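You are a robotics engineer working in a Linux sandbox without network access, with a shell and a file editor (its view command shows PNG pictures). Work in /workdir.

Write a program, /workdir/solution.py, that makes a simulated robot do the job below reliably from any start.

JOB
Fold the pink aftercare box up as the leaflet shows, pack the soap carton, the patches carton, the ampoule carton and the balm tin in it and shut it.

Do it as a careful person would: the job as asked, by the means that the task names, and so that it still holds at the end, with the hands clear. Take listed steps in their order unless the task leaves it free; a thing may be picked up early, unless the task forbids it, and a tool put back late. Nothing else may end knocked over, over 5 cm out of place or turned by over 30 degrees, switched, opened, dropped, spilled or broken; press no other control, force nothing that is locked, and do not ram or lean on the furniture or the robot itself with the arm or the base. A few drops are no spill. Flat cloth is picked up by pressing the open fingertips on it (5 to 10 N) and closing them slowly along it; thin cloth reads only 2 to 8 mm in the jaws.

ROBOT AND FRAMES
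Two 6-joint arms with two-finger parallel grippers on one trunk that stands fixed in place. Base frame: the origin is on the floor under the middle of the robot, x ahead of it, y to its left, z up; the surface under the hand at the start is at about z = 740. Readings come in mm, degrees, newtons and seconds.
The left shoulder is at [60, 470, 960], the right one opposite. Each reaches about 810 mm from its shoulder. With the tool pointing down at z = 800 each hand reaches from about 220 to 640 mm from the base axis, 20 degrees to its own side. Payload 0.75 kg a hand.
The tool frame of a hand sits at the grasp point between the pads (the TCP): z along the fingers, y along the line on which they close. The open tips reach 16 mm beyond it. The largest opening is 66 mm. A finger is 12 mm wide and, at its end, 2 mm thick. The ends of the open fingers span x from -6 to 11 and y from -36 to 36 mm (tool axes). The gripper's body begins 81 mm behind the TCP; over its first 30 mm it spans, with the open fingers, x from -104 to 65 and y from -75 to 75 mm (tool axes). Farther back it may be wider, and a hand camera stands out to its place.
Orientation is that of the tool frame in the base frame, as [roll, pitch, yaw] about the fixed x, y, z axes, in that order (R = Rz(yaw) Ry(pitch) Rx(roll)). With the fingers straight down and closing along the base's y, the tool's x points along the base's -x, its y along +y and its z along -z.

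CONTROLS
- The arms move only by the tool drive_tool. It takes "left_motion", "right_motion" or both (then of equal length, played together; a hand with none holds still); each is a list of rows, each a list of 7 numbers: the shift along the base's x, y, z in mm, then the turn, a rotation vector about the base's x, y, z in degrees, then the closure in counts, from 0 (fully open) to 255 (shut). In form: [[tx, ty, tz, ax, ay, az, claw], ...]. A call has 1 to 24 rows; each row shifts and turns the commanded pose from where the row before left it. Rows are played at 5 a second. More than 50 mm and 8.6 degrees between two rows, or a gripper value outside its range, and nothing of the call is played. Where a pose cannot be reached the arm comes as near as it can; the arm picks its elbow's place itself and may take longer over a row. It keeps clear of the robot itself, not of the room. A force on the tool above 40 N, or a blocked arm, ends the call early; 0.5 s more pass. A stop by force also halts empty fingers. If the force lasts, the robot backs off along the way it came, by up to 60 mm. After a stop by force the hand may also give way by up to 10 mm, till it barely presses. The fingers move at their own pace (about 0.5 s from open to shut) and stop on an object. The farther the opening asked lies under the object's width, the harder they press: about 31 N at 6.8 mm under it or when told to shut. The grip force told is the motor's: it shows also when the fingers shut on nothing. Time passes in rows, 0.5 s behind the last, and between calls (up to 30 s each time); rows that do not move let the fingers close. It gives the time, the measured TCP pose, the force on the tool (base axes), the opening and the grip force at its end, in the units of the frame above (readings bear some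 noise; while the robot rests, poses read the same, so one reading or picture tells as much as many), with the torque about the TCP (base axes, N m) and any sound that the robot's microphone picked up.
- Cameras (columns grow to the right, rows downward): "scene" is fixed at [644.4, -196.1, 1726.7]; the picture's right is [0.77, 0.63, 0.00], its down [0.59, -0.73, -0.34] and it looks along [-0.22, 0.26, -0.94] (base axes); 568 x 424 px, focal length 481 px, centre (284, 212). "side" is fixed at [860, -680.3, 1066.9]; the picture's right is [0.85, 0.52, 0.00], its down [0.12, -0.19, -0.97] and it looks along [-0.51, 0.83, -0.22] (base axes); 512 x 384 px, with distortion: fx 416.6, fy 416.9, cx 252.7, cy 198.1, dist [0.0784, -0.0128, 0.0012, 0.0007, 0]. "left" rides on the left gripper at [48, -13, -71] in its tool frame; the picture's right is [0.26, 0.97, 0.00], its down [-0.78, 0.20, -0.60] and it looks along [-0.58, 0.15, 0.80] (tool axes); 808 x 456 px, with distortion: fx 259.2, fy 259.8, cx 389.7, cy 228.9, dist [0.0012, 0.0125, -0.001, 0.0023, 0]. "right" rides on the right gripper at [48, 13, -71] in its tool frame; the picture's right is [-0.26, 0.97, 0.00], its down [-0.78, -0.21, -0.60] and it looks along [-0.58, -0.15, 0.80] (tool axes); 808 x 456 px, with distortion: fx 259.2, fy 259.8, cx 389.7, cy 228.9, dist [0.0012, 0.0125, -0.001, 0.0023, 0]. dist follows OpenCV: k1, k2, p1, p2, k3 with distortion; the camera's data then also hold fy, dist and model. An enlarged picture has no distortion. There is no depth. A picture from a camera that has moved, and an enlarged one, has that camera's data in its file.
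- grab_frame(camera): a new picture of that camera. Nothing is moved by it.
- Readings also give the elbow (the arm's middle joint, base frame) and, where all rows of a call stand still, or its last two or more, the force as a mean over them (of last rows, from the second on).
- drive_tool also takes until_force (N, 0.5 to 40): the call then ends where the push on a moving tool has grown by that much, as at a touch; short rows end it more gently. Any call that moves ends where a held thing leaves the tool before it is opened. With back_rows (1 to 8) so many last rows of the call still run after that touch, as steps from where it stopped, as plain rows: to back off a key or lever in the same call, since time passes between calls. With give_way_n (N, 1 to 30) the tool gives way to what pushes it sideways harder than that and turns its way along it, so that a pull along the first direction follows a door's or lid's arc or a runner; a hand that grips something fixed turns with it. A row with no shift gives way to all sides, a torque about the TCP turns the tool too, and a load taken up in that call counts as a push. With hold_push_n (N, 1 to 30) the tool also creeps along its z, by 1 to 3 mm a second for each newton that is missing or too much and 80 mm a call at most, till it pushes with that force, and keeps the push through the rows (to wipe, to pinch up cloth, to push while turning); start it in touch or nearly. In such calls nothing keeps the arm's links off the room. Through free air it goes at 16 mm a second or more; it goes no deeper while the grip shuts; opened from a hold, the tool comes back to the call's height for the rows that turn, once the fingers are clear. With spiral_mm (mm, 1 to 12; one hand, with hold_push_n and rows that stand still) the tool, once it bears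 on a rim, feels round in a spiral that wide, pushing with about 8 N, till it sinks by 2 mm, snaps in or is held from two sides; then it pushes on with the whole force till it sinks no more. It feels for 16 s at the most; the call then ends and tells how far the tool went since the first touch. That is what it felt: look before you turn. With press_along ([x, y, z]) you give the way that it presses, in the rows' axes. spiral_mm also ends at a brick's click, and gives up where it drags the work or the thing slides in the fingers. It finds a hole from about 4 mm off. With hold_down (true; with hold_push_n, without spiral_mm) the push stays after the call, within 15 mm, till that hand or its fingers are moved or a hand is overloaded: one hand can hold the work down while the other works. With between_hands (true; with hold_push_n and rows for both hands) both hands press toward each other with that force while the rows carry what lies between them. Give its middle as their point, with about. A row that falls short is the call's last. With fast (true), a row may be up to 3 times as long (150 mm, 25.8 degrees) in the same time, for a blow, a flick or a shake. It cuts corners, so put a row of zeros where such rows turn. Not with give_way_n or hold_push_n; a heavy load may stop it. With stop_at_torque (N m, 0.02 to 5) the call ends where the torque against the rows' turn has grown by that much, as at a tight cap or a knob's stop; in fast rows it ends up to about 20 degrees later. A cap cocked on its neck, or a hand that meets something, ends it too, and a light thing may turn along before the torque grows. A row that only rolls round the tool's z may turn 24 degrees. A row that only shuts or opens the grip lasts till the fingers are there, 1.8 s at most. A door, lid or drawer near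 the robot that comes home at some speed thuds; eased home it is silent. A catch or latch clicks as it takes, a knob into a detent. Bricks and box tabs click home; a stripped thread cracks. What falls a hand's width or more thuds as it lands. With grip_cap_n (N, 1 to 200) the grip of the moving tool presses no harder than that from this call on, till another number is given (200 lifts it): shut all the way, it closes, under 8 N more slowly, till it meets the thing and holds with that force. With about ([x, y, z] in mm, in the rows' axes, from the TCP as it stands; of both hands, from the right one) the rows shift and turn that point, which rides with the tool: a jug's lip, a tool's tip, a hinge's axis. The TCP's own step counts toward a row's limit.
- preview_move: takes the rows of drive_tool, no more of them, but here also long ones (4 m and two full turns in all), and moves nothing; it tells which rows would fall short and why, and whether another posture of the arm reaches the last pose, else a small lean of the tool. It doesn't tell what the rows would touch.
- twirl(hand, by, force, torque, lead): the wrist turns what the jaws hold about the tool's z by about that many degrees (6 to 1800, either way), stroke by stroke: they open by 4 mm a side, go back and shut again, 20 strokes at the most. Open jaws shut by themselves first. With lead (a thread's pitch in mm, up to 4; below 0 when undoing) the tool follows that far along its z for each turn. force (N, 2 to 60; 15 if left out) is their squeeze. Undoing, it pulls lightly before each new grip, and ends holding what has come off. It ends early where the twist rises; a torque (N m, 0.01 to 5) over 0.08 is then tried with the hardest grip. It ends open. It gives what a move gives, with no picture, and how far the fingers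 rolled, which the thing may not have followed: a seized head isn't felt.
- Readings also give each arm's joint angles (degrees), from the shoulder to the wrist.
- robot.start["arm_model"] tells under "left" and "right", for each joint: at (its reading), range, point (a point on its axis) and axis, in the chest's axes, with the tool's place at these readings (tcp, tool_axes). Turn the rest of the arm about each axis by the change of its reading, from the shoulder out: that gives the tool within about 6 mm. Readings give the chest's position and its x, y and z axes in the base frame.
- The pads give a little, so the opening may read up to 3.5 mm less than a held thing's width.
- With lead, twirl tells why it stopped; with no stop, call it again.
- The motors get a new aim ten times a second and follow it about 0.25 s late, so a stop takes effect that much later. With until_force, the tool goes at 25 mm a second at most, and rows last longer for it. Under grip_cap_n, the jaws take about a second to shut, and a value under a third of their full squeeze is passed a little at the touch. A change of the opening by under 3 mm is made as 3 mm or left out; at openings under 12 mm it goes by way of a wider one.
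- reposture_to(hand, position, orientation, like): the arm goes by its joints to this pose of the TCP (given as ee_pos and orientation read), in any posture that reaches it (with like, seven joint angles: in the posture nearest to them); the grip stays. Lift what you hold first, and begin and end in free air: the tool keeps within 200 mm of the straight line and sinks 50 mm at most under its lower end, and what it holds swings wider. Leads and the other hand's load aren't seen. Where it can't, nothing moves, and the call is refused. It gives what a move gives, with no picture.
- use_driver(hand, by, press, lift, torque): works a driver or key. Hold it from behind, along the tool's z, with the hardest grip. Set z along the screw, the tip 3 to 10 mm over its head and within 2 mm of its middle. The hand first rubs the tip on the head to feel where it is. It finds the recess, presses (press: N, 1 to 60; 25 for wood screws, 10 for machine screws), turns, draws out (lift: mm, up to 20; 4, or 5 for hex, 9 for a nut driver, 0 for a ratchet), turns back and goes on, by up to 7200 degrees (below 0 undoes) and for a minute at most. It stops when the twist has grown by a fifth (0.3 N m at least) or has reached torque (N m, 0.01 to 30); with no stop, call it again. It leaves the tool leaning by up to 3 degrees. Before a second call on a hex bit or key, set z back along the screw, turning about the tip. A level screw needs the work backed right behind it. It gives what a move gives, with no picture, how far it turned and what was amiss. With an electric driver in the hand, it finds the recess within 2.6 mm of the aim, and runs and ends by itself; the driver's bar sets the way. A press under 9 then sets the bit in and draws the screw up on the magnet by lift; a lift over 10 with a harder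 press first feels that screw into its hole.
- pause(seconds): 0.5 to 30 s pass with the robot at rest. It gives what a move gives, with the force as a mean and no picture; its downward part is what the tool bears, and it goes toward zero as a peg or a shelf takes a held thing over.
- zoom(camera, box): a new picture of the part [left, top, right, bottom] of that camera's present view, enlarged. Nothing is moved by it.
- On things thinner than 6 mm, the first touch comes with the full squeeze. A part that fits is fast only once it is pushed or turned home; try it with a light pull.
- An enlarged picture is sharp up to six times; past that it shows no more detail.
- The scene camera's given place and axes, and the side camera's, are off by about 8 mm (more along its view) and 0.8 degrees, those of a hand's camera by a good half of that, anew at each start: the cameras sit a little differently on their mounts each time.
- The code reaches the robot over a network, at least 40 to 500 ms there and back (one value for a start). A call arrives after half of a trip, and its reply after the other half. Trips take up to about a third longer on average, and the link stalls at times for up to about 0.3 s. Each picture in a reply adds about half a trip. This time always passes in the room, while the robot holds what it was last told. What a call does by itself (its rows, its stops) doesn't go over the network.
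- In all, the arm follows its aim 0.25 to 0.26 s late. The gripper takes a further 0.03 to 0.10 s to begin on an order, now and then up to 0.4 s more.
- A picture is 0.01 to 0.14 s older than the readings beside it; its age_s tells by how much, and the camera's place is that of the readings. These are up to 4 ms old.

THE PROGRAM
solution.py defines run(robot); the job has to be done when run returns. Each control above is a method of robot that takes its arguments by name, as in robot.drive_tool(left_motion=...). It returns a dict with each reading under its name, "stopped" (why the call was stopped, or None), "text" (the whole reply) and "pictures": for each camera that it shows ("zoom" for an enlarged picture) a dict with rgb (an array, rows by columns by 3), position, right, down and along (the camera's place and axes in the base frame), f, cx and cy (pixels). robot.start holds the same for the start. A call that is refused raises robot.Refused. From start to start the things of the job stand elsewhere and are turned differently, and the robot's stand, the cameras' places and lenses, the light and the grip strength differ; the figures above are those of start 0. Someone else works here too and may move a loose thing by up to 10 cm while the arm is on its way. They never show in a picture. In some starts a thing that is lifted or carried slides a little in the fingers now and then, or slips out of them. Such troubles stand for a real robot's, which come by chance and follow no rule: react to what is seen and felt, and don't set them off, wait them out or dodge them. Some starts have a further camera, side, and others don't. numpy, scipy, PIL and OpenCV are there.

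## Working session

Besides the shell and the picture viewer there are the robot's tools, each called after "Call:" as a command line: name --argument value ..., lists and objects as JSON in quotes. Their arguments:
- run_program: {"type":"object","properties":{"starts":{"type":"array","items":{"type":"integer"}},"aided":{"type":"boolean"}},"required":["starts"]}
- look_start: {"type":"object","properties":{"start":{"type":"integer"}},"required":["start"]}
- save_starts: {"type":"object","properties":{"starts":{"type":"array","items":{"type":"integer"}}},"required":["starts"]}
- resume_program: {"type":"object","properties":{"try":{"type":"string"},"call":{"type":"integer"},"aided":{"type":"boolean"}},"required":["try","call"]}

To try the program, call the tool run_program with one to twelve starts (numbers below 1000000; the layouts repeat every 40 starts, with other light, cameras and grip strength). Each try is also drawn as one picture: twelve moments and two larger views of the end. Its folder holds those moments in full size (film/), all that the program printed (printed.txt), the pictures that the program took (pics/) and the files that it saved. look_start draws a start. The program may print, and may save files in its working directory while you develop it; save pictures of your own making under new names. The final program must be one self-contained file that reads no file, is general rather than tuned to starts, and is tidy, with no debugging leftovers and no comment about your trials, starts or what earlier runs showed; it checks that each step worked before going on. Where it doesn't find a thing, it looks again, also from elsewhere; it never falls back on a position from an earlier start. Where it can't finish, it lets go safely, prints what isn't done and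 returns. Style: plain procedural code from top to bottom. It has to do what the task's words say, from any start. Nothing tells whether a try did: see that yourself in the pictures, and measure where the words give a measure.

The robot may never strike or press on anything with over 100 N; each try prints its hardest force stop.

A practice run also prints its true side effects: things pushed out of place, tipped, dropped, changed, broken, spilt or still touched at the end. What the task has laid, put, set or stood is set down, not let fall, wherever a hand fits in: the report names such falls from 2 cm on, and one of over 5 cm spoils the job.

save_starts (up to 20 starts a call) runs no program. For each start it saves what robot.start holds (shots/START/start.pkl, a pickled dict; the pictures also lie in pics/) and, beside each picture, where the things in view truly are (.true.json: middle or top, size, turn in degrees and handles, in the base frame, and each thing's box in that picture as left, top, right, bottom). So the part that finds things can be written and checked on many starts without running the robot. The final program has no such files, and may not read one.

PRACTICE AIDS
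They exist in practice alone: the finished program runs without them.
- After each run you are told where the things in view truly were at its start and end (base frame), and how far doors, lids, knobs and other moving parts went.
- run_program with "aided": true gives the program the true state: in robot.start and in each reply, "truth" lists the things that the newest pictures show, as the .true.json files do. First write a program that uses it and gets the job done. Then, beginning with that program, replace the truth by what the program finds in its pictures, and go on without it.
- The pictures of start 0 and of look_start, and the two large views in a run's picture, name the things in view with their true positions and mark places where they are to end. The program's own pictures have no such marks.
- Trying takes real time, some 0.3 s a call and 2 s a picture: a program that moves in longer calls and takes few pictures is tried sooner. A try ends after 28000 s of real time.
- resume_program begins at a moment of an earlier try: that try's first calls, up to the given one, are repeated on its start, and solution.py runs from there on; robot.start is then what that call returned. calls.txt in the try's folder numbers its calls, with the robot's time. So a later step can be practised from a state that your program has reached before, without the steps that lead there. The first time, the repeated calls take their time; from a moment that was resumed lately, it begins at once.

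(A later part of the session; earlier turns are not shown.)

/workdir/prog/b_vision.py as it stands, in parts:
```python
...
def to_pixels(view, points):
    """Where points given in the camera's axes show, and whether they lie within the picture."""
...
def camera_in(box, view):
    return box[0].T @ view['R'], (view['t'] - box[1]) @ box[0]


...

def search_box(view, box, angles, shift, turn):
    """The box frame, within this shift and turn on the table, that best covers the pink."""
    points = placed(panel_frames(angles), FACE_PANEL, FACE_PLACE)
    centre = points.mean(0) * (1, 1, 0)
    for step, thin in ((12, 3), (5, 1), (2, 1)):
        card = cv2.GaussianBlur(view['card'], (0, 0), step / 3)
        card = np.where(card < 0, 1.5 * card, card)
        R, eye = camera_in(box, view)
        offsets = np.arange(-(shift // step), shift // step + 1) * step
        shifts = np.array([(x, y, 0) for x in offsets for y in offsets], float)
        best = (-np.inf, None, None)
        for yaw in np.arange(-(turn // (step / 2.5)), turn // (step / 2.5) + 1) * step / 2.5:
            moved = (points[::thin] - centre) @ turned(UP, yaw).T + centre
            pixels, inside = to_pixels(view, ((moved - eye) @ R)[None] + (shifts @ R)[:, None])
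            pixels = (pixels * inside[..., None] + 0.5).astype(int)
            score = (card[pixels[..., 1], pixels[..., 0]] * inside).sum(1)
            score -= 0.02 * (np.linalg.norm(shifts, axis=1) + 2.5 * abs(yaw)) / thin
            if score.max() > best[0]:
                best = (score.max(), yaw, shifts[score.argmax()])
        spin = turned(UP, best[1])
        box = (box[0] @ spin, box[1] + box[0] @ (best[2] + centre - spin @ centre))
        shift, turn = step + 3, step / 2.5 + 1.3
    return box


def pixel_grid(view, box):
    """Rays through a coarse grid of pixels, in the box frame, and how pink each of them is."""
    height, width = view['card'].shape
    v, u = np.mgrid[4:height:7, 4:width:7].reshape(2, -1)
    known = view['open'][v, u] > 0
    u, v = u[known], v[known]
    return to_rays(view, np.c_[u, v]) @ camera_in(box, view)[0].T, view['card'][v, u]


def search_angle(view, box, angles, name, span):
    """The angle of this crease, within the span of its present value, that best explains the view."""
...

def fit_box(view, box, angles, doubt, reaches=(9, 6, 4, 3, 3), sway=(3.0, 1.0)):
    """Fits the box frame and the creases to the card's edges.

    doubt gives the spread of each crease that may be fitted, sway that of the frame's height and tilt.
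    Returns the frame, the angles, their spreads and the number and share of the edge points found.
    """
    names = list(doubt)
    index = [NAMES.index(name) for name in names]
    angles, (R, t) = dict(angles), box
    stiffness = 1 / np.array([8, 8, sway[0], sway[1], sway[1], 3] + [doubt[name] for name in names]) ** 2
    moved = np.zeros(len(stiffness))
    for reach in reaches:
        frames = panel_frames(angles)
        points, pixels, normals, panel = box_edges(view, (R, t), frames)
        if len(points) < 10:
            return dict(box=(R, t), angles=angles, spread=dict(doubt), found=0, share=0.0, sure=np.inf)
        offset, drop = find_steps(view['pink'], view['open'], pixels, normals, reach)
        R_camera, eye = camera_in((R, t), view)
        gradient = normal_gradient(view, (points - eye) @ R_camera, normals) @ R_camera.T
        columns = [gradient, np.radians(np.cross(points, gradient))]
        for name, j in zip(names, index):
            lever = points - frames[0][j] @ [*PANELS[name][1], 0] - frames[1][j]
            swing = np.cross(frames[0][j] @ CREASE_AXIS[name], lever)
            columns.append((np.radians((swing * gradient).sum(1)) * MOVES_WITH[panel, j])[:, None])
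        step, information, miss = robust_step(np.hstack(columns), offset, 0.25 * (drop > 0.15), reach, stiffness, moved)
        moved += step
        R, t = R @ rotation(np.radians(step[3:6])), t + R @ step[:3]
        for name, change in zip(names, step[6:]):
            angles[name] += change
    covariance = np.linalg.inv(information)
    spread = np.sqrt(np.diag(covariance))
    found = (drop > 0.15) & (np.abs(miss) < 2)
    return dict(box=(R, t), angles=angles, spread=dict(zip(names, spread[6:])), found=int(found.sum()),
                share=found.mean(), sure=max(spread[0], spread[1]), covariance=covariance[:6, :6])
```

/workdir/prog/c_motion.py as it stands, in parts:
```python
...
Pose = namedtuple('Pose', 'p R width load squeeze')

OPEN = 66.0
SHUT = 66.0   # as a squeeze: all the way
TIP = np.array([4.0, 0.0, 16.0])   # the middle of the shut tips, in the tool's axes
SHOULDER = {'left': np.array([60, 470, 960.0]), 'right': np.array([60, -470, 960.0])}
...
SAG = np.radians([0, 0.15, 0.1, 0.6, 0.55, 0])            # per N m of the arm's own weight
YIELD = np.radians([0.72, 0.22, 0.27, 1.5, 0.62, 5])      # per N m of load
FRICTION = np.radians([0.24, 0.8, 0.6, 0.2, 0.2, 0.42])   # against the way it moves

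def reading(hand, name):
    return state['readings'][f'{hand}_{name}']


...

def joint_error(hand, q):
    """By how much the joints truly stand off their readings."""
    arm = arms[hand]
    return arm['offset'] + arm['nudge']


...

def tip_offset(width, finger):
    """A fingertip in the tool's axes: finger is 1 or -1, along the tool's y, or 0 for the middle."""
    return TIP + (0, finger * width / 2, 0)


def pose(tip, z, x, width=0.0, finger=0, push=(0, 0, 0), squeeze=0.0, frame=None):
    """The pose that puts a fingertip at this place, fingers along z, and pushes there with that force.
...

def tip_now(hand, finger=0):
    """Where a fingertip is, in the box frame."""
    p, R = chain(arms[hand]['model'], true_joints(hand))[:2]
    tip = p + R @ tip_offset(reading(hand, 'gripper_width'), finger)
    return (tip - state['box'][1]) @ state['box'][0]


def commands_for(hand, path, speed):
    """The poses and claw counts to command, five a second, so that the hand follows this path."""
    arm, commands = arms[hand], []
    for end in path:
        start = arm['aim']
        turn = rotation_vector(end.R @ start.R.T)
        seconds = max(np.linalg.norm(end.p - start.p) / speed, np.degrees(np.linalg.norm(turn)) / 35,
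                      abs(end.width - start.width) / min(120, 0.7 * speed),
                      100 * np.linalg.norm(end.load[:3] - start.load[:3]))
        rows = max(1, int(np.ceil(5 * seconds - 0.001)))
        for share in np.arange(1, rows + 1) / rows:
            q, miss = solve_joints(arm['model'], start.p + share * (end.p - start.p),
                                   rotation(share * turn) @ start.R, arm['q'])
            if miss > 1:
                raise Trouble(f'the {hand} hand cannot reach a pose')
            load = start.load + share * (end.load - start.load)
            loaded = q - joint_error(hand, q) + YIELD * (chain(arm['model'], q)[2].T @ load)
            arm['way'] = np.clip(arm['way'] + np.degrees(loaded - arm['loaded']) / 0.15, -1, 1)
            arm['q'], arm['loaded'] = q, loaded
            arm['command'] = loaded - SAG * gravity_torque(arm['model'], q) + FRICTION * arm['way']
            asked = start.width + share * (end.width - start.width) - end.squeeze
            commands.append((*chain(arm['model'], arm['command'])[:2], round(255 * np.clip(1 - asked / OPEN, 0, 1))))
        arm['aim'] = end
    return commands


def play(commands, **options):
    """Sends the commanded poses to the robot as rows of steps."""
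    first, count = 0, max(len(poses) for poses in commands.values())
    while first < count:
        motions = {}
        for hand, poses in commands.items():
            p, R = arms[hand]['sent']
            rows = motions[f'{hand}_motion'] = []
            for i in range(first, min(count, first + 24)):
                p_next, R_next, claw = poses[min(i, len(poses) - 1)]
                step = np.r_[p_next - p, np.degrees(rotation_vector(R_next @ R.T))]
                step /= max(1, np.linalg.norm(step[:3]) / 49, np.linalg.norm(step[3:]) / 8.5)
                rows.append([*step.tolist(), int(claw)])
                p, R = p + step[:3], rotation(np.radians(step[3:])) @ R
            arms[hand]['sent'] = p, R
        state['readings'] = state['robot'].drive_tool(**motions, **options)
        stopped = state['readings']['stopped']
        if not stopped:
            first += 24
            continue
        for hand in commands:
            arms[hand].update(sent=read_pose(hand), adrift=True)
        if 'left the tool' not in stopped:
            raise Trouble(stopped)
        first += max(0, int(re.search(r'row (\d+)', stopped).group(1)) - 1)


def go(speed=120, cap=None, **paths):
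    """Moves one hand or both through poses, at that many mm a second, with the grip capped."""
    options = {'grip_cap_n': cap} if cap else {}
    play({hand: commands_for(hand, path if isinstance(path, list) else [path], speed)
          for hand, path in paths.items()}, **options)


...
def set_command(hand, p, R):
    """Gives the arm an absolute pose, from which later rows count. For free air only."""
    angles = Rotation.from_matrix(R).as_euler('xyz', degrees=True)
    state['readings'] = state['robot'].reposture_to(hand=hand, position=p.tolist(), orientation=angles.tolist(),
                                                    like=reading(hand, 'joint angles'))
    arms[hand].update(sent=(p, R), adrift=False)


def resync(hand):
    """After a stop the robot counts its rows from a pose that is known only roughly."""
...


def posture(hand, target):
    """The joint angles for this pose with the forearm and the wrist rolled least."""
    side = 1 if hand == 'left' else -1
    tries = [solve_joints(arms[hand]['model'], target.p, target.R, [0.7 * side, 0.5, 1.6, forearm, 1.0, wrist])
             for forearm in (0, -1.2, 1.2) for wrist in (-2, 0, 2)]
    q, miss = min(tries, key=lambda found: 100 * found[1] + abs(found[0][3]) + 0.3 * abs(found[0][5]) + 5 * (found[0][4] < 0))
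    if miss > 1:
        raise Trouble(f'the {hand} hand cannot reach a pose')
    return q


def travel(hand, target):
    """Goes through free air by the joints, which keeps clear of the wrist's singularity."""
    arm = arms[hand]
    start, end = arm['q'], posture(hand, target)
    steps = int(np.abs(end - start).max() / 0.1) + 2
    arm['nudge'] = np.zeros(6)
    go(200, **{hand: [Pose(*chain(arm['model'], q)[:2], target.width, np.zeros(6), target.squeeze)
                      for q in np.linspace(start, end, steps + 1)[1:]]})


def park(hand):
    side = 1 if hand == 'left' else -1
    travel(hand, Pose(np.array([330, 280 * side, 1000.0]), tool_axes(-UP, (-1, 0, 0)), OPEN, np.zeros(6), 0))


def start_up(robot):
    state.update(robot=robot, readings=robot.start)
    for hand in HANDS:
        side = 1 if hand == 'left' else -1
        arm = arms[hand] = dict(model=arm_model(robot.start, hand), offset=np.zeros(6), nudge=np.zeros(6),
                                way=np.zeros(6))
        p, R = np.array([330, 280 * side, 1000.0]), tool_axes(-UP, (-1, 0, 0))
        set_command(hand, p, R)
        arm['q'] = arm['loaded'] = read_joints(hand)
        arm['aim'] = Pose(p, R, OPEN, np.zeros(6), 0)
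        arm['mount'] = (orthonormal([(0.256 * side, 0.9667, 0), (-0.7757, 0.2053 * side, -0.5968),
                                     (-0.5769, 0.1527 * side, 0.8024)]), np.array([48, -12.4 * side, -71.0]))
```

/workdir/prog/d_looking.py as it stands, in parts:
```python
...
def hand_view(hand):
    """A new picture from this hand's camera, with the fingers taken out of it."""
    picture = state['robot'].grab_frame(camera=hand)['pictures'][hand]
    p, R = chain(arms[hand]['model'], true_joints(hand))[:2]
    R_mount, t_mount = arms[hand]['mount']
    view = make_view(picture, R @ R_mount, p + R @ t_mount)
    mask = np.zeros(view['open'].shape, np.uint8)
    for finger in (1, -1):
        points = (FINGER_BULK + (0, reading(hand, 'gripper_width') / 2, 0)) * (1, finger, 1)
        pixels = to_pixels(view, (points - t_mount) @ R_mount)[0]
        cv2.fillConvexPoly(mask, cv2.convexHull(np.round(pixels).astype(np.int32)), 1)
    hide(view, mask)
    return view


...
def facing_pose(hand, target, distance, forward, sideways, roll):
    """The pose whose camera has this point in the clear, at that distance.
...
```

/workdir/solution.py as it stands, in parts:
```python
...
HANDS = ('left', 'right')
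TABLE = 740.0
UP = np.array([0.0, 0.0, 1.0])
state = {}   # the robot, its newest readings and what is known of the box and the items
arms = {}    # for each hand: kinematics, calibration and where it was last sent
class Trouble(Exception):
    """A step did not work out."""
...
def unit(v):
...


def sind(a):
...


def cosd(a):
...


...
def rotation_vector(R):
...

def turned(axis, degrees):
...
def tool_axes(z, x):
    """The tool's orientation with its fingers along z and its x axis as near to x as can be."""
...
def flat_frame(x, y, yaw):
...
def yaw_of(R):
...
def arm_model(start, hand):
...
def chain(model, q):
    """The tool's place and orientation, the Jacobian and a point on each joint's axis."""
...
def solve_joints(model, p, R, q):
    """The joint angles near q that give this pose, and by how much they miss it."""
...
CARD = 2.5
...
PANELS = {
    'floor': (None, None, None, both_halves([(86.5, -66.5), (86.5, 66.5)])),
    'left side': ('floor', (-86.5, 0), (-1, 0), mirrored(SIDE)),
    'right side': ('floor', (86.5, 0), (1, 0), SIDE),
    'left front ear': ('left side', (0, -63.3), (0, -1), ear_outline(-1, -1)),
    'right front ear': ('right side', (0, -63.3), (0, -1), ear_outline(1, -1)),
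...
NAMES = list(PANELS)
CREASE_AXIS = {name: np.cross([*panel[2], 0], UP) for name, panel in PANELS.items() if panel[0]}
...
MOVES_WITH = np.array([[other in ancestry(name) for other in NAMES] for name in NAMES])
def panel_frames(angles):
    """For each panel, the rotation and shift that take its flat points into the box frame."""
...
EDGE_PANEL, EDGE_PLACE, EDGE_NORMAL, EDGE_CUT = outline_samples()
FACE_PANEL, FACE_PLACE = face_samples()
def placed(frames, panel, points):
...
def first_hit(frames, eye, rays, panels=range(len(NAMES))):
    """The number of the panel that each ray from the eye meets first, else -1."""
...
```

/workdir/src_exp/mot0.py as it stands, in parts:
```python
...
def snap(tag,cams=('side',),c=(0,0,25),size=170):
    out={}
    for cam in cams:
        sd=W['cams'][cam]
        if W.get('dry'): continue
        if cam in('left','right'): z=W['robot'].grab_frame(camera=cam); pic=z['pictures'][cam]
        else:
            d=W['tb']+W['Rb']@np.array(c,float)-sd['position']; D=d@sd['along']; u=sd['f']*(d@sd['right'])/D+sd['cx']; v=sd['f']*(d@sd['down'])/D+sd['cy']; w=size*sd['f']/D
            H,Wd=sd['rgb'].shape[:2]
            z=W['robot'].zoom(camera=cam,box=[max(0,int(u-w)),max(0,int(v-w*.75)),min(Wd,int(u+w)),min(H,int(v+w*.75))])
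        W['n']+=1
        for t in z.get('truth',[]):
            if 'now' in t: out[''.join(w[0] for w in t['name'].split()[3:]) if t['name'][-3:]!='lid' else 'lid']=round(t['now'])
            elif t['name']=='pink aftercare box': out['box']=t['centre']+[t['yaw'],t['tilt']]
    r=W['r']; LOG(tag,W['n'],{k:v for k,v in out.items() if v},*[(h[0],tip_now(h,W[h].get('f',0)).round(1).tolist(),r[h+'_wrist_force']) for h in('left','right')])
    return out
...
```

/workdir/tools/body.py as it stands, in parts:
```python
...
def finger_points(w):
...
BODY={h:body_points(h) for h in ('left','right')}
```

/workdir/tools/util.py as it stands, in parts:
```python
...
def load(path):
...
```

```bash
cd /workdir && python3 - <<'EOF'
s=open('prog/b_vision.py').read()
a=s.index("def search_box("); b=s.index("def pixel_grid")
s=s[:a]+'''def search_box(view, box, angles, shift, turn, unsure=()):
    """The box frame, within this shift and turn on the table, that best matches the pink.

    Panels that move with the unsure creases are left out.
    """
    frames = panel_frames(angles)
    sure = ~MOVES_WITH[:, [NAMES.index(name) for name in unsure]].any(1)
    faces = placed(frames, FACE_PANEL, FACE_PLACE)[sure[FACE_PANEL]]
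    rim = placed(frames, EDGE_PANEL, EDGE_PLACE + 6 * EDGE_NORMAL)[sure[EDGE_PANEL]][::2]
    centre = faces.mean(0) * (1, 1, 0)
    for step, thin in ((12, 3), (5, 1), (2, 1)):
        R, eye = camera_in(box, view)
        clear = rim[first_hit(frames, eye, rim - eye) < 0]
        points = np.vstack([faces, clear])[::thin]
        sign = np.r_[np.ones(len(faces)), -np.ones(len(clear))][::thin]
        card = cv2.GaussianBlur(view['card'], (0, 0), step / 3)
        offsets = np.arange(-(shift // step), shift // step + 1) * step
        shifts = np.array([(x, y, 0) for x in offsets for y in offsets], float)
        best = (-np.inf, None, None)
        for yaw in np.arange(-(turn // (step / 2.5)), turn // (step / 2.5) + 1) * step / 2.5:
            moved = (points - centre) @ turned(UP, yaw).T + centre
            pixels, inside = to_pixels(view, ((moved - eye) @ R)[None] + (shifts @ R)[:, None])
            pixels = (pixels * inside[..., None] + 0.5).astype(int)
            match = card[pixels[..., 1], pixels[..., 0]] * inside * sign
            score = np.where(match < 0, 3 * match, match).sum(1)
            score -= 0.3 * np.minimum(np.linalg.norm(shifts, axis=1) + 2.5 * abs(yaw), 30) / thin
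            if score.max() > best[0]:
                best = (score.max(), yaw, shifts[score.argmax()])
        spin = turned(UP, best[1])
        box = (box[0] @ spin, box[1] + box[0] @ (best[2] + centre - spin @ centre))
        shift, turn = step + 3, step / 2.5 + 1.3
    return box


'''+s[b:]
open('prog/b_vision.py','w').write(s)

s=open('prog/c_motion.py').read()
a=s.index("def joint_error"); b=s.index("def tip_offset")
s=s[:a]+'''def joint_error(hand):
    """By how much the joints truly stand off their readings."""
    return np.radians(state['estimate'][OFFSETS[hand]] + state['estimate'][NUDGES[hand]])


def true_joints(hand):
    return read_joints(hand) + joint_error(hand)


def forget(part, spread):
    """Makes this part of the estimate as uncertain as the spread says."""
    covariance = state['covariance']
    covariance[part], covariance[:, part] = 0, 0
    covariance[part, part] = np.diag(np.square(spread))


'''+s[b:]
s=s.replace("joint_error(hand, q)","joint_error(hand)")
s=s.replace('''

def reading(hand, name):''','''
# The looks refine one estimate: each joint's lasting offset from its reading (degrees), a nudge
# on top of it that holds only near the present posture, and the box's x, y and yaw.
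OFFSETS = {'left': slice(0, 6), 'right': slice(6, 12)}
NUDGES = {'left': slice(12, 18), 'right': slice(18, 24)}
PLACE = slice(24, 27)
OFFSET_SPREAD = (1, 0.5, 0.5, 2, 1.5, 2)
NUDGE_SPREAD = (0.15, 0.2, 0.3, 0.25, 0.3, 0.3)


def reading(hand, name):''')
s=s.replace("    arm['nudge'] = np.zeros(6)\n","    state['estimate'][NUDGES[hand]] = 0\n    forget(NUDGES[hand], NUDGE_SPREAD)\n")
s=s.replace('''    state.update(robot=robot, readings=robot.start)
''','''    state.update(robot=robot, readings=robot.start, estimate=np.zeros(27), covariance=np.zeros((27, 27)),
                 angles=dict.fromkeys(NAMES[1:], 0.0))
''').replace('''dict(model=arm_model(robot.start, hand), offset=np.zeros(6), nudge=np.zeros(6),
                                way=np.zeros(6))''','''dict(model=arm_model(robot.start, hand), way=np.zeros(6))
        forget(OFFSETS[hand], OFFSET_SPREAD)''')
s=s.replace('''def park(hand):
''','''def rise(hand, height):
    """Lifts the tips straight up to this height over the table, if they are lower."""
    aim = arms[hand]['aim']
    lowest = min((aim.p + aim.R @ tip_offset(aim.width, finger))[2] for finger in (1, -1))
    if lowest < TABLE + height:
        go(**{hand: aim._replace(p=aim.p + UP * (TABLE + height - lowest), load=np.zeros(6))})
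    resync(hand)


def park(hand):
''')
s=s.replace('''def tip_now(''','''def reaching_pose(hand, tip, width=0.0, push=(0, 0, 0), least=0):
    """The pose that puts the tips at this point of the base frame, leaning as far as the reach demands."""
    outward = (tip - SHOULDER[hand]) * (1, 1, 0)
    tilt = max(least, np.degrees(np.arcsin(np.clip((np.linalg.norm(outward) - 560) / 221, 0, 0.7))))
    z = sind(tilt) * unit(outward) - cosd(tilt) * UP
    return pose(tip + UP * 5 * sind(tilt), z, -outward, width, push=push, frame=BASE)


def tip_now(''')
s=s.replace("OPEN = 66.0\n","BASE = (np.eye(3), np.zeros(3))\nOPEN = 66.0\n")
open('prog/c_motion.py','w').write(s)
EOF
cat >> prog/d_looking.py <<'EOF'


def weigh_in(hand, fit, still):
    """Refines the estimate by one sighting of the box, which must lie flat on the table.

    still says that the box has not been touched since the last look. Returns whether the sighting made sense.
    """
    R, t = fit['box']
    if not still:
        forget(PLACE, (30, 30, 15))
    box = state['box'] if still else flat_frame(t[0], t[1], yaw_of(R))
    p, _, J, _ = chain(arms[hand]['model'], true_joints(hand))
    H = np.zeros((6, 27))
    H[:, OFFSETS[hand]] = H[:, NUDGES[hand]] = np.vstack([np.radians(J[:3] + np.cross(J[3:].T, t - p).T), J[3:]])
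    H[[0, 1, 5], PLACE] = -np.eye(3)
    miss = np.r_[t - box[1], np.degrees(rotation_vector(R @ box[0].T))]
    axes = np.kron(np.eye(2), R)
    noise = 0.25 * axes @ fit['covariance'] @ axes.T + np.diag([0.1] * 3 + [0.005] * 3)
    trust = np.linalg.inv(H @ state['covariance'] @ H.T + noise)
    if miss @ trust @ miss > 60:
        return still and weigh_in(hand, fit, False)
    gain = state['covariance'] @ H.T @ trust
    state['estimate'][PLACE] = *box[1][:2], yaw_of(box[0])
    state['estimate'] -= gain @ miss
    state['covariance'] -= gain @ H @ state['covariance']
    state['box'] = flat_frame(*state['estimate'][PLACE])
    return True


def see_box(view, doubt, shift, turn, sway=(3.0, 1.0)):
    """Searches the view for the box and the doubtful creases (name: span), and fits it all."""
    angles = dict(state['angles'])
    box = search_box(view, state['box'], angles, shift, turn, doubt)
    for name, span in doubt.items():
        angles[name] = search_angle(view, box, angles, name, span)
    spreads = {name: 2.0 if abs(angles[name]) > 3 else 0.7 for name in angles} | dict.fromkeys(doubt, 6.0)
    return fit_box(view, box, angles, spreads, sway)


def look(hand, doubt=None, still=False):
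    """Finds the box and the doubtful creases with this hand's camera. Returns whether it did."""
    wait(0.5)
    view = hand_view(hand)
    sway = (3.0, 1.0) if state['calibrated'] else (12.0, 4.0)
    for shift, turn in ((12, 5), (125, 45)):
        fit = see_box(view, doubt or {}, shift, turn, sway)
        if fit['found'] >= 30 and fit['share'] > 0.7 and fit['sure'] < 2 and weigh_in(hand, fit, still):
            state['angles'] = fit['angles']
            return True
    return False


# distance, forward lean, sideways lean and roll for looks from afar
FAR_VIEWS = {'left': [(340, 0, 0, -20), (260, 0, 30, -70), (340, 20, -30, -70), (280, 0, 15, 20), (300, 20, -30, -35)],
             'right': [(260, 20, 0, 35), (340, 35, 30, 35), (300, 30, -15, 0), (260, 35, 15, -20)]}


def far_views(hand):
    """Takes the hand to each of its views from afar that it can reach."""
    for view in FAR_VIEWS[hand]:
        target = state['box'][1] + state['box'][0] @ ((0, 30, 0) if hand == 'left' else (20, -20, 0))
        target = facing_pose(hand, target, *view)
        if within_reach(hand, target):
            travel(hand, target)
            yield


def find_box(hand, doubt=None):
    """Looks for the box from afar, from one place after another."""
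    rise(hand, 150)
    if not any(look(hand, doubt) for _ in far_views(hand)):
        raise Trouble('the box is not to be seen')


def box_shift(frame):
    """How far the box lies from this frame, in mm; a degree of turn counts as 2 mm."""
    return max(np.linalg.norm(state['box'][1] - frame[1]), 2 * abs(yaw_of(frame[0].T @ state['box'][0])))


def approach(hand, hover, doubt=None, still=False):
    """Takes the hand to hover(), a pose over the box, and looks, till the box lies where it was thought."""
    for _ in range(4):
        before = state['box']
        travel(hand, hover())
        if not look(hand, doubt, still):
            find_box(hand, doubt)
        elif box_shift(before) < 20:
            return
    raise Trouble('the box is not to be seen from near')


def calibrate():
    """Finds the blank, how each camera sits on its hand, and the offsets of the joints."""
    state.update(box=flat_frame(340, 125, -45), calibrated=False)
    for hand in HANDS:
        mounted, seen = False, 0
        for _ in far_views(hand):
            wait(0.5)
            mounted = mounted or fit_mount(hand, hand_view(hand))
            seen += mounted and look(hand, still=seen > 0 or hand == 'right')
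        park(hand)
        if seen < 2:
            raise Trouble(f'the {hand} camera does not find the blank')
        forget(OFFSETS[hand], np.zeros(6))
    state['calibrated'] = True
EOF
python3 - <<'EOF'
s=open('/workdir/prog/b_vision.py').read()
s=s.replace("def fit_box(view, box, angles, doubt, reaches=(9, 6, 4, 3, 3), sway=(3.0, 1.0)):","def fit_box(view, box, angles, doubt, sway):").replace("    for reach in reaches:\n        frames","    for reach in (20, 14, 9, 6, 4, 3, 3) if sway[0] > 5 else (10, 7, 4, 3, 3):\n        frames")
open('/workdir/prog/b_vision.py','w').write(s)
s=open('/workdir/prog/c_motion.py').read()
a=s.index("def posture("); b=s.index("def travel(")
s=s[:a]+'''def posture(hand, target):
    """The joint angles for this pose with the forearm and the wrist rolled least, and their miss."""
    side = 1 if hand == 'left' else -1
    tries = [solve_joints(arms[hand]['model'], target.p, target.R, [0.7 * side, 0.5, 1.6, forearm, 1.0, wrist])
             for forearm in (0, -1.2, 1.2) for wrist in (-2, 0, 2)]
    return min(tries, key=lambda found: 100 * found[1] + np.abs(found[0]) @ (0, 0, 0, 1, 0, 0.3) + 5 * (found[0][4] < 0))


def within_reach(hand, target):
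    """Whether the arm gets there easily, with the hand clear of the robot's stand."""
    q, miss = posture(hand, target)
    return miss < 1 and q[2] > 0.45 and 0.25 < q[4] < 2.1 and target.p[0] > 205


'''+s[b:]
s=s.replace('''    start, end = arm['q'], posture(hand, target)
''','''    start, (end, miss) = arm['q'], posture(hand, target)
    if miss > 1:
        raise Trouble(f'the {hand} hand cannot reach a pose')
''')
open('/workdir/prog/c_motion.py','w').write(s)
EOF
cat > prog/e_flat.py <<'EOF'


# ---------------------------------------------------------------- sliding the blank

def in_base(frame, point):
    return frame[1] + frame[0] @ point


def drag_forces(spots, goal, press):
    """The sideways force at each spot that overcomes the friction under the two pressed panels."""
    now = state['box']
    corners = np.array([(x, y, 0) for x in (-85, 85) for y in (-66, 66, 118, 240)], float)
    way = np.array([in_base(goal, corner) - in_base(now, corner) for corner in corners]) @ now[0]
    friction = 0.1 * press * way / (np.linalg.norm(way, axis=1)[:, None] + 1)
    lever = (spots['left'] - spots['right']) * (1, 1, 0)
    torque = np.cross(corners - (spots['left'] + spots['right']) / 2, friction).sum(0)[2]
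    couple = torque * np.cross(UP, lever) / (lever @ lever)
    return {'left': friction.sum(0) / 2 + couple, 'right': friction.sum(0) / 2 - couple}


def slide_blank(goal, press=11):
    """Both hands press on flat panels and drag the blank toward this frame."""
    now = state['box']
    near = [np.array(spot) for spot in ((40, -95, CARD), (40, -30, CARD), (55, 25, CARD))]
    clear = [spot for spot in near if in_base(now, spot)[0] > 285 and in_base(goal, spot)[0] > 285]
    spots = {'left': np.array((-30, 200, CARD)), 'right': (clear or near[::-1])[0]}
    forces = drag_forces(spots, goal, press)

    def at(hand, frame, up=0, push=(0, 0, 0)):
        return reaching_pose(hand, in_base(frame, spots[hand]) + UP * up, push=frame[0] @ push)

    for hand in HANDS:
        rise(hand, 90)
    approach('left', lambda: at('left', state['box'], 130)._replace(width=OPEN))
    if box_shift(now) > 20:
        return
    now = state['box']
    travel('right', at('right', now, 90))
    go(**{hand: [at(hand, now, 80), at(hand, now, 12)] for hand in HANDS})
    go(25, **{hand: [at(hand, now), at(hand, now, push=-press * UP)] for hand in HANDS})
    start, end = (np.r_[frame[1][:2], yaw_of(frame[0])] for frame in (now, goal))
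    frames = [flat_frame(*place) for place in np.linspace(start, end, int(box_shift(goal) / 6) + 3)]
    play({hand: [command for frame in frames[:1] * 2 + frames + frames[-1:] * 2
                 for command in commands_for(hand, [at(hand, frame, push=forces[hand] - press * UP)], 200, rows=1)]
          for hand in HANDS})
    state['box'] = goal
    go(**{hand: [at(hand, goal, push=-4 * UP), at(hand, goal), at(hand, goal, 90)] for hand in HANDS})


def arrange(x, y, yaw, leeway=12):
    """Slides the blank till it lies about here."""
    goal = flat_frame(x, y, yaw)
    if box_shift(goal) < leeway:
        return
    for _ in range(6):
        slide_blank(goal)
        approach('left', lambda: reaching_pose('left', in_base(state['box'], (-30, 200, 130)), OPEN))
        if box_shift(goal) < min(leeway, 10):
            return park('right')
    raise Trouble('the blank does not slide into place')


# ---------------------------------------------------------------- folding a panel that lies flat

# How the left hand takes each panel: the point on its crease, the panel's length, which way the
# tool's x runs along the crease, the hand's lean along the crease, and how hard it presses.
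PINCHES = {'left side': ((-86.5, 35), 49.7, -1, 0, 21), 'right side': ((86.5, 0), 49.7, 1, 8, 26),
           'wall top': ((0, -117.7), 55.3, -1, 0, 20), 'right wing': ((82.2, 194), 41.8, 1, 8, 26),
           'left wing': ((-82.2, 194), 41.8, 1, 0, 21), 'flap': ((0, 240.7), 43.2, 1, 0, 21)}


def pinch_axes(name):
    """The way out from the crease, the hand's axes when upright, and which finger is the inner one."""
    _, _, x_sign, along_lean, _ = PINCHES[name]
    outward = np.array([*PANELS[name][2], 0.0])
    R = tool_axes(-UP, x_sign * np.cross(UP, outward))
    return outward, R @ turned((0, 1, 0), along_lean), -int(np.sign(R[:, 1] @ outward))


def pinch_pose(name, inset, tilt, width, press=0, up=0, squeeze=0):
    """The inner fingertip stands this far inside the crease; the tilt about it raises the outer one."""
    outward, R, inner = pinch_axes(name)
    R = turned(CREASE_AXIS[name], tilt) @ R
    tip = np.array([*PINCHES[name][0], CARD + up]) - inset * outward
    return pose(tip, R[:, 2], R[:, 0], width, inner, -press * UP, squeeze)


def pinch_width(angle, tilt, inset, length):
    """The opening at which the outer finger just touches the panel."""
    edge = np.array([length * cosd(angle) + 1.2 * sind(angle) + inset, length * sind(angle) - 1.2 * cosd(angle) - 1.3])
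    height = edge @ (-sind(tilt), cosd(tilt))
    width = edge @ (cosd(tilt), sind(tilt)) - 0.105 * height
    if height > 0:
        width = max(width, (inset * sind(angle) + 1.2 + 1.3 * cosd(angle)) / sind(angle - tilt))
    return width


def level_tilt(name, inset, width):
    """Feels the tilt at which the inner tip stands on the card and the outer one on the table."""
    inner = pinch_axes(name)[2]
    go(left=[pinch_pose(name, inset, 3, width, up=up) for up in (20, 8)])
    go(20, left=[pinch_pose(name, inset, 3, width, press) for press in (0, 12)])
    on_card = tip_now('left', inner)[2]
    lag = tip_now('left', -inner)[2] - on_card - width * sind(3)
    go(20, left=[pinch_pose(name, inset, -2.3, width, 12), pinch_pose(name, inset, -7, width, 12, up=5.3)])
    on_table = tip_now('left', -inner)[2]
    lag += on_table - tip_now('left', inner)[2] + width * sind(7)
    return np.degrees((on_table - on_card - lag / 2) / width) - 0.5


def end_pinch(name, inset, tilt):
    go(40, left=[pinch_pose(name, inset, tilt, OPEN, 10), pinch_pose(name, inset, tilt, OPEN, up=8),
                 pinch_pose(name, inset, 5, OPEN, up=8)])
    go(left=pinch_pose(name, inset, 3, OPEN, up=65))
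    resync('left')


def catch_edge(name, inset, top=48):
    """Holds the blank down with one tip, and lifts the flat panel by its cut edge with the other."""
    _, length, _, _, press = PINCHES[name]
    span = length + inset
    width = min(65, span + 6)
    tilt = level_tilt(name, inset, width) + 0.4
    go(20, left=pinch_pose(name, inset, tilt, width, press))
    go(100, cap=8, left=[pinch_pose(name, inset, tilt + more, span, press, squeeze=SHUT)
                         for more in (0, 0, *np.linspace(0, 3.5, 7))])
    go(100, left=pinch_pose(name, inset, top, span - 3, press, squeeze=SHUT))
    wait(4)
    end_pinch(name, inset, top)
    state['angles'][name] = 20.0


def stroke_plan(angle, goal, inset, length):
    """Panel angle, hand tilt and opening along a stroke that keeps the outer finger under the panel."""
    height = length * sind(angle - 2) - inset * sind(2)
    top = min(44, np.degrees(np.arcsin(min(1, 0.65 * length / inset))))
    touch = inset * sind(top)
    plan = []
    for now in np.linspace(angle, goal, int(max(0, goal - angle) / 9) + 2):
        least = max(min(height, 22), height - 0.6 * (now - angle))
        tilt = max([2] + [tilt for tilt in np.arange(2, top, 0.5)
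                          if length * sind(now - tilt) - inset * sind(tilt) >= least or now - tilt > 90])
        if now > 90 + top:
            tilt = min(tilt, 1 + np.degrees(np.arctan2(touch * sind(now) - 1.2 * cosd(now) - 1.3,
                                                       inset + touch * cosd(now) + 1.2 * sind(now))))
        plan.append((now, tilt, pinch_width(now, tilt, inset, length)))
    return plan


def bend_panel(name, inset, goal):
    """Holds the blank down with one tip, and bends the raised panel on by tilting and shutting the hand."""
    _, length, _, _, press = PINCHES[name]
    angle, felt = state['angles'][name], inset
    go(80, left=pinch_pose(name, inset, 4, OPEN, up=8))
    go(25, left=[pinch_pose(name, inset, 4, OPEN), pinch_pose(name, inset, 2, OPEN, press)])
    width = min(65, pinch_width(angle, 2, inset, length))
    if angle < 50:
        go(35, cap=8, left=[pinch_pose(name, inset, 2, width, press, squeeze=8)] * 4)
        extra = reading('left', 'gripper_width') - width
        felt += extra if extra > -5.5 and angle < 40 else 0
    plan = stroke_plan(angle + 8 * (angle >= 40), goal, felt, length)
    while len(plan) > 1:
        part = [step for step in plan[1:] if step[2] > plan[0][2] - 9] or plan[1:2]
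        squeeze = 5 if part[0][0] - part[0][1] < 52 else 1
        go(60, cap=8 if part[0][0] < 105 else 11,
           left=[pinch_pose(name, inset, tilt, width, press, squeeze=squeeze) for _, tilt, width in part])
        plan = plan[len(part):]
        reached, tilt, width = plan[0]
        if reading('left', 'gripper_width') > width + 4:
            go(60, left=pinch_pose(name, inset, tilt, reading('left', 'gripper_width'), press, squeeze=squeeze))
            break
    wait(5)
    end_pinch(name, inset, tilt)
    state['angles'][name] = max(angle, 0.6 * (reached - 3))


def fold_flat(name, rest, place, inset=7):
    """Folds a panel up from the table till it stays at about this angle; place() puts the box right."""
    length = PINCHES[name][1]
    goal = rest / 0.6 + 3
    for _ in range(9):
        place()
        before = state['box']
        approach('left', lambda: pinch_pose(name, inset, 3, OPEN, up=65), {name: 40})
        angle = state['angles'][name]
        if angle > rest - 6:
            return
        if box_shift(before) > 12:
            continue
        if angle < 9:
            catch_edge(name, inset)
        else:
            deep = min(0.72 * length if goal < 145 else length + 4, 58 - length * cosd(angle))
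            bend_panel(name, deep, min(goal, 75 + 99.4 * deep / length))
    raise Trouble(f'the {name} does not stay up')


def fold_left_side():
    fold_flat('left side', 81, lambda: arrange(372, 165, -32, 16))


def fold_right_side():
    fold_flat('right side', 81, lambda: arrange(355, 150, -32, 22))
EOF
python3 - <<'EOF'
s=open('/workdir/prog/c_motion.py').read()
s=s.replace("def commands_for(hand, path, speed):","def commands_for(hand, path, speed, rows=None):").replace('''        rows = max(1, int(np.ceil(5 * seconds - 0.001)))
        for share in np.arange(1, rows + 1) / rows:''','''        count = rows or max(1, int(np.ceil(5 * seconds - 0.001)))
        for share in np.arange(1, count + 1) / count:''')
open('/workdir/prog/c_motion.py','w').write(s)
EOF
cat > prog/z_run.py <<'EOF'


# ---------------------------------------------------------------- the job

STEPS = [('find the blank', calibrate),
         ('fold the left side up', fold_left_side),
         ('fold the right side up', fold_right_side)]


def let_go():
    """Eases off and opens both hands, and lifts them clear of the box."""
    for hand in HANDS:
        arm = arms[hand]
        arm['q'] = true_joints(hand)
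        here = Pose(*chain(arm['model'], arm['q'])[:2], reading(hand, 'gripper_width'), np.zeros(6), 0)
        arm['aim'] = here
        go(40, **{hand: [here._replace(width=min(OPEN, here.width + 10))] * 4})
        rise(hand, 130)


def attempt(name, step):
    """Does one step; after trouble it lets go, finds the box anew and tries again."""
    for tries in range(3):
        try:
            if tries and state['calibrated']:
                park('right')
                find_box('left')
            step()
            return True
        except (Trouble, state['robot'].Refused) as trouble:
            print(f'Could not {name}: {trouble}')
            try:
                let_go()
            except (Trouble, state['robot'].Refused):
                pass
    return False


def run(robot):
    start_up(robot)
    for number, (name, step) in enumerate(STEPS):
        if not attempt(name, step):
            print('Not done:', '; '.join(name for name, _ in STEPS[number:]))
            return
EOF
cat > tools/dbg.py <<'EOF'
# ---- dev harness
import pickle,sys,base64,zlib
DBG=dict(n=0,truth=[],looks=[]); FIRST,LAST,BLOB=0,99,None; WATCH=True
SHORT={n:''.join(w[0] for w in n.split()) for n in NAMES[1:]}; SHORT.update(lid='lid',flap='fl')
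def LOG(*a): print(*a,file=open('log.txt','a'))
def r1(v,k=1): return np.round(np.asarray(v,float),k).tolist()
def truth_of(T):
    out={}
    for t in T or []:
        n=t['name'].replace('pink aftercare box ','').replace('lid wing','wing').replace('lid flap','flap')
        if 'now' in t and n in SHORT: out[n]=t['now']
        elif t['name']=='pink aftercare box': out['box']=t
        elif t['name'].endswith(('carton','tin','board')): out[t['name'].split()[0]]=t
    return out
class Spy:
    def __init__(s,r): s.r=r; s.start=r.start; s.Refused=r.Refused
    def __getattr__(s,k):
        def f(**kw):
            DBG['n']+=1
            try: z=getattr(s.r,k)(**kw)
            except s.Refused as e: LOG('  REFUSED',DBG['n'],str(e)[:150]); raise
            if z.get('pictures'): DBG['truth']=truth_of(z.get('truth')); DBG['pic']=DBG['n']
            else:
                o=[l[:130] for l in z.get('text','').split('\n') if l and not l.startswith(('clock','left_','right_','chest','truth')) and 'left the tool' not in l]
                if o: LOG('  TEXT',DBG['n'],o[:2])
            return z
        return f
def peek(tag='',zoom=None,size=150):
    """truth from the fixed cameras, and maybe a close side picture"""
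    if not WATCH or DBG.get('dry'): return
    T={}
    for cam in ('side',) if 'side' in DBG['cams'] else ('scene',):
        sd=DBG['cams'][cam]; d=in_base(state['box'],np.array(zoom or (0,40,30),float))-sd['position']; D=d@sd['along']; u=sd['f']*(d@sd['right'])/D+sd['cx']; v=sd['f']*(d@sd['down'])/D+sd['cy']; w=(size if zoom else 260)*sd['f']/D
        state['robot'].zoom(camera=cam,box=[max(0,int(u-w)),max(0,int(v-w*.75)),min(sd['size'][1],int(u+w)),min(sd['size'][0],int(v+w*.75))]); T.update(DBG['truth'])
    b=T.get('box'); LOG('   ~',tag,DBG['n'],' '.join(f'{SHORT[k]}{v:.0f}' for k,v in T.items() if k in SHORT and abs(v)>2),b and r1(b['centre'][:2]+[b['yaw'],b['tilt']],0))
_see_box,_look,_hand_view=see_box,look,hand_view
def see_box(view,doubt,*a):
    fit=DBG['fit']=_see_box(view,doubt,*a); DBG['searches']+=1; return fit
def look(hand,doubt=None,still=False):
    rec=dict(hand=hand,doubt=doubt or {},box=state['box'],angles=dict(state['angles']),estimate=state['estimate'].copy(),mount=arms[hand]['mount'],model=arms[hand]['model'],calibrated=state['calibrated'],covariance=state['covariance'].copy(),still=still)
    DBG['searches']=0; ok=_look(hand,doubt,still); fit=DBG['fit']; T=DBG['truth']; b=T.get('box')
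    rec.update(n=DBG['pic'],truth=T,ok=ok,readings={k:v for k,v in state['readings'].items() if k.startswith(hand)}); DBG['looks'].append(rec); pickle.dump(DBG['looks'],open('looks.pkl','wb'))
    f=sys._getframe(1)
    while f.f_code.co_name in('approach','<genexpr>','<lambda>','wrapped'): f=f.f_back
    A=fit['angles']; show=[k for k in A if k in (doubt or {}) or abs(A[k]-T.get(k,A[k]))>5]
    LOG(' look',DBG['pic'],f.f_code.co_name,hand[0],'' if ok else 'FAILED','wide'*(DBG['searches']>1),f"{fit['found']}/{fit['share']:.2f}/{fit['sure']:.1f}",r1([*state['box'][1][:2],yaw_of(state['box'][0])],0),
        'err',b and r1([*(state['box'][1][:2]-b['centre'][:2]),yaw_of(state['box'][0])-b['yaw']],0),'nudge',r1(abs(state['estimate'][NUDGES[hand]]).max()),' '.join(f"{SHORT[k]}={A[k]:.0f}({T.get(k,np.nan):.0f})" for k in show))
    return ok
def logged(name,after=None):
    g=globals()[name]
    def wrapped(*a,**k):
        r=g(*a,**k); LOG('  ',name,DBG['n'],*[r1(x) if isinstance(x,float) else x for x in a if isinstance(x,(str,int,float))],'->',r1(r) if isinstance(r,float) else r if isinstance(r,(bool,int)) else '',after(*a) if after else ''); return r
    globals()[name]=wrapped
for n_ in ('level_tilt','catch_edge','bend_panel','slide_blank'): logged(n_)
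_wait=wait
def wait(s):
    _wait(s)
    if s>=2: peek(sys._getframe(1).f_code.co_name)
_print=print
def print(*a,**k):
    if 'file' in k: return _print(*a,**k)
    LOG('PRINT',DBG['n'],*a); _print(*a)
def mark(k):
    pickle.dump((k,DBG['n'],DBG['cams'],{a:b for a,b in state.items() if a not in('robot','readings')},{h:{a:(tuple(b) if a=='aim' else b) for a,b in arms[h].items()} for h in HANDS},{a:b for a,b in state['readings'].items() if a!='pictures'}),open(f'st_{k}.pkl','wb'))
def run(robot):
    robot=Spy(robot); first=FIRST
    if BLOB:
        first,DBG['n'],DBG['cams'],s,a,r=pickle.loads(zlib.decompress(base64.b64decode(BLOB))); state.update(s,robot=robot,readings=r); arms.update(a)
        for h in HANDS: arms[h]['aim']=Pose(*arms[h]['aim'])
    else:
        DBG['cams']={c:{**{k:v for k,v in p.items() if k!='rgb'},'size':p['rgb'].shape} for c,p in robot.start['pictures'].items()}; start_up(robot)
    for k,(name,step) in list(enumerate(STEPS))[first:LAST+1]:
        LOG('STEP',k,name,'call',DBG['n'],'t',round(state['readings']['clock'])); mark(k)
        if not attempt(name,step): LOG('GAVE UP'); return
        if k==0: LOG('  offsets',r1(state['estimate'][:12]))
    LOG('END call',DBG['n'],'t',round(state['readings']['clock'])); mark(k+1); peek('end')
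EOF
cat > tools/build.py <<'EOF'
# usage: build.py [final] [last=N] [from=runs/X/st_K.pkl] [nowatch] [extra.py ...] -> solution.py
import sys,glob,zlib,base64,pickle
src=''.join(open(f).read() for f in sorted(glob.glob('/workdir/prog/[a-z]_*.py'))); A=sys.argv[1:]
if 'final' not in A:
    src+='\n'+open('/workdir/tools/dbg.py').read()
    for a in A:
        if a.startswith('last='): src+='LAST=%s\n'%a[5:]
        elif a=='nowatch': src+='WATCH=False\n'
        elif a.startswith('from='): b=open(a[5:],'rb').read(); src+='BLOB=%r\n'%base64.b64encode(zlib.compress(b)); print('resume at call',pickle.loads(b)[1])
        else: src+=open(a).read()
open('/workdir/solution.py','w').write(src)
EOF
cat > tools/dry.py <<'EOF'
# dry run of the program: reach, wrist pitch, clearances. usage: dry.py [x y yaw] [noise]
import sys,glob,os,pickle,numpy as np
from scipy.spatial.distance import cdist
os.chdir('/tmp')
for f_ in sorted(glob.glob('/workdir/prog/[a-z]_*.py')): exec(open(f_).read())
exec(open('/workdir/tools/body.py').read())
A_=[float(a) for a in sys.argv[1:]]; START=A_[:3] or (338,89,-21); NOISE=A_[3] if len(A_)>3 else 0; rng=np.random.default_rng(int(A_[4]) if len(A_)>4 else 0)
cur={}; worst={}; LIM=dict(pitch=12,elbow=20,table=12,plat=15,lim=8,hands=22,body=8,fly=10); where=['']
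def box_points():
    fr=panel_frames(state['angles']); return np.vstack([placed(fr,EDGE_PANEL,EDGE_PLACE),placed(fr,FACE_PANEL,FACE_PLACE)])@state['box'][0].T+state['box'][1]
def check(h,q,w,flying):
    p,R,J,P=chain(arms[h]['model'],q); b=BODY[h]@R.T+p; f=finger_points(w)@R.T+p; arm=np.linspace(P[2],P[4],12); a=np.vstack([b,f]); cur[h]=(a,arm); rg=arms[h]['model']['range']
    m={'pitch':abs(np.degrees(q[4])),'elbow':np.degrees(q[2]),'table':b[:,2].min()-740,'plat':np.hypot(np.maximum(a[:,0]-190,0),np.maximum(a[:,2]-833,0)).min(),'lim':np.degrees(np.minimum(q-rg[:,0],rg[:,1]-q).min())}
    if 'box' in state:
        B=box_points()[::2]; m['body']=cdist(b[::2],B).min()
        if flying: m['fly']=cdist(f,B).min()
    o=cur.get('left' if h=='right' else 'right')
    if o: m['hands']=min(cdist(a[::2],o[0][::2]).min(),cdist(a,o[1]).min()-30,cdist(arm,o[0]).min()-30,cdist(arm,o[1]).min()-60)
    for k,v in m.items():
        if v<LIM[k]: key=(where[0],h[0],k); worst[key]=min(worst.get(key,1e9),round(v))
_cf=commands_for
def commands_for(hand,path,speed,rows=None):
    names=[]; f=sys._getframe(1)
    while f and f.f_code.co_name!='<module>': names.append(f.f_code.co_name); f=f.f_back
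    where[0]='<'.join([n for n in names if n[0]!='<' and n not in('go','attempt')][:3]); q=arms[hand]['q']; w=arms[hand]['aim'].width
    out=_cf(hand,path,speed,rows); M=arms[hand]['model']
    for p,R,c in out[::-1][::2][::-1]:
        q=solve_joints(M,p,R,q)[0]; check(hand,q,max(66*(1-c/255),path[-1].width if path[-1].squeeze else 0),'travel' in names)
    return out
SAG*=0; YIELD*=0; FRICTION*=0; CALLS=[0]
class Fake:
    start=pickle.load(open('/workdir/shots/5/start.pkl','rb')); Refused=KeyError
    def drive_tool(s,**k): CALLS[0]+=1; return {**s.start,'stopped':None}
    reposture_to=pause=drive_tool
def read_joints(hand): return arms[hand]['q'] if 'q' in arms[hand] else posture(hand,Pose(*arms[hand]['sent'],0,0,0))[0]
_reading=reading
def reading(hand,name): return arms[hand]['aim'].width if name=='gripper_width' else 10 if name=='grip_force' else _reading(hand,name)
def hand_view(hand): return None
def fit_mount(hand,view): return True
def look(hand,doubt=None,still=False):
    CALLS[0]+=2
    if 'seen' not in state: state.update(seen=1,box=flat_frame(*START))
    return True
if os.path.exists('/workdir/tools/dry_extra.py'): exec(open('/workdir/tools/dry_extra.py').read())
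start_up(Fake())
for name,step in STEPS:
    try: step()
    except Trouble as e: print('TROUBLE',name,where[0],e); break
    if worst: print(name,CALLS[0],' | '.join(f'{k[0]} {k[1]} {k[2]}={v}' for k,v in worst.items()))
    worst.clear()
print('calls',CALLS[0])
EOF
time python3 tools/dry.py; python3 tools/dry.py 293 79 -80;  python3 tools/dry.py 381 170 -13; python3 tools/dry.py 381 170 -80; python3 tools/dry.py 293 170 -50
```

```text
calls 150
fold the left side up 92 slide_blank<arrange<fold_flat r lim=1
calls 147
calls 150
calls 150
calls 147
real	0m4.804s
user	0m4.323s
sys	0m0.159s
```

```bash
cd /workdir && wc -l prog/* tools/dbg.py tools/dry.py
python3 tools/build.py && python3 -c "exec(open('solution.py').read()); print('ok')"
```

```text
  264 prog/a_geometry.py
  218 prog/b_vision.py
  221 prog/c_motion.py
  175 prog/d_looking.py
  203 prog/e_flat.py
   44 prog/z_run.py
   76 tools/dbg.py
   51 tools/dry.py
 1252 total
ok
```

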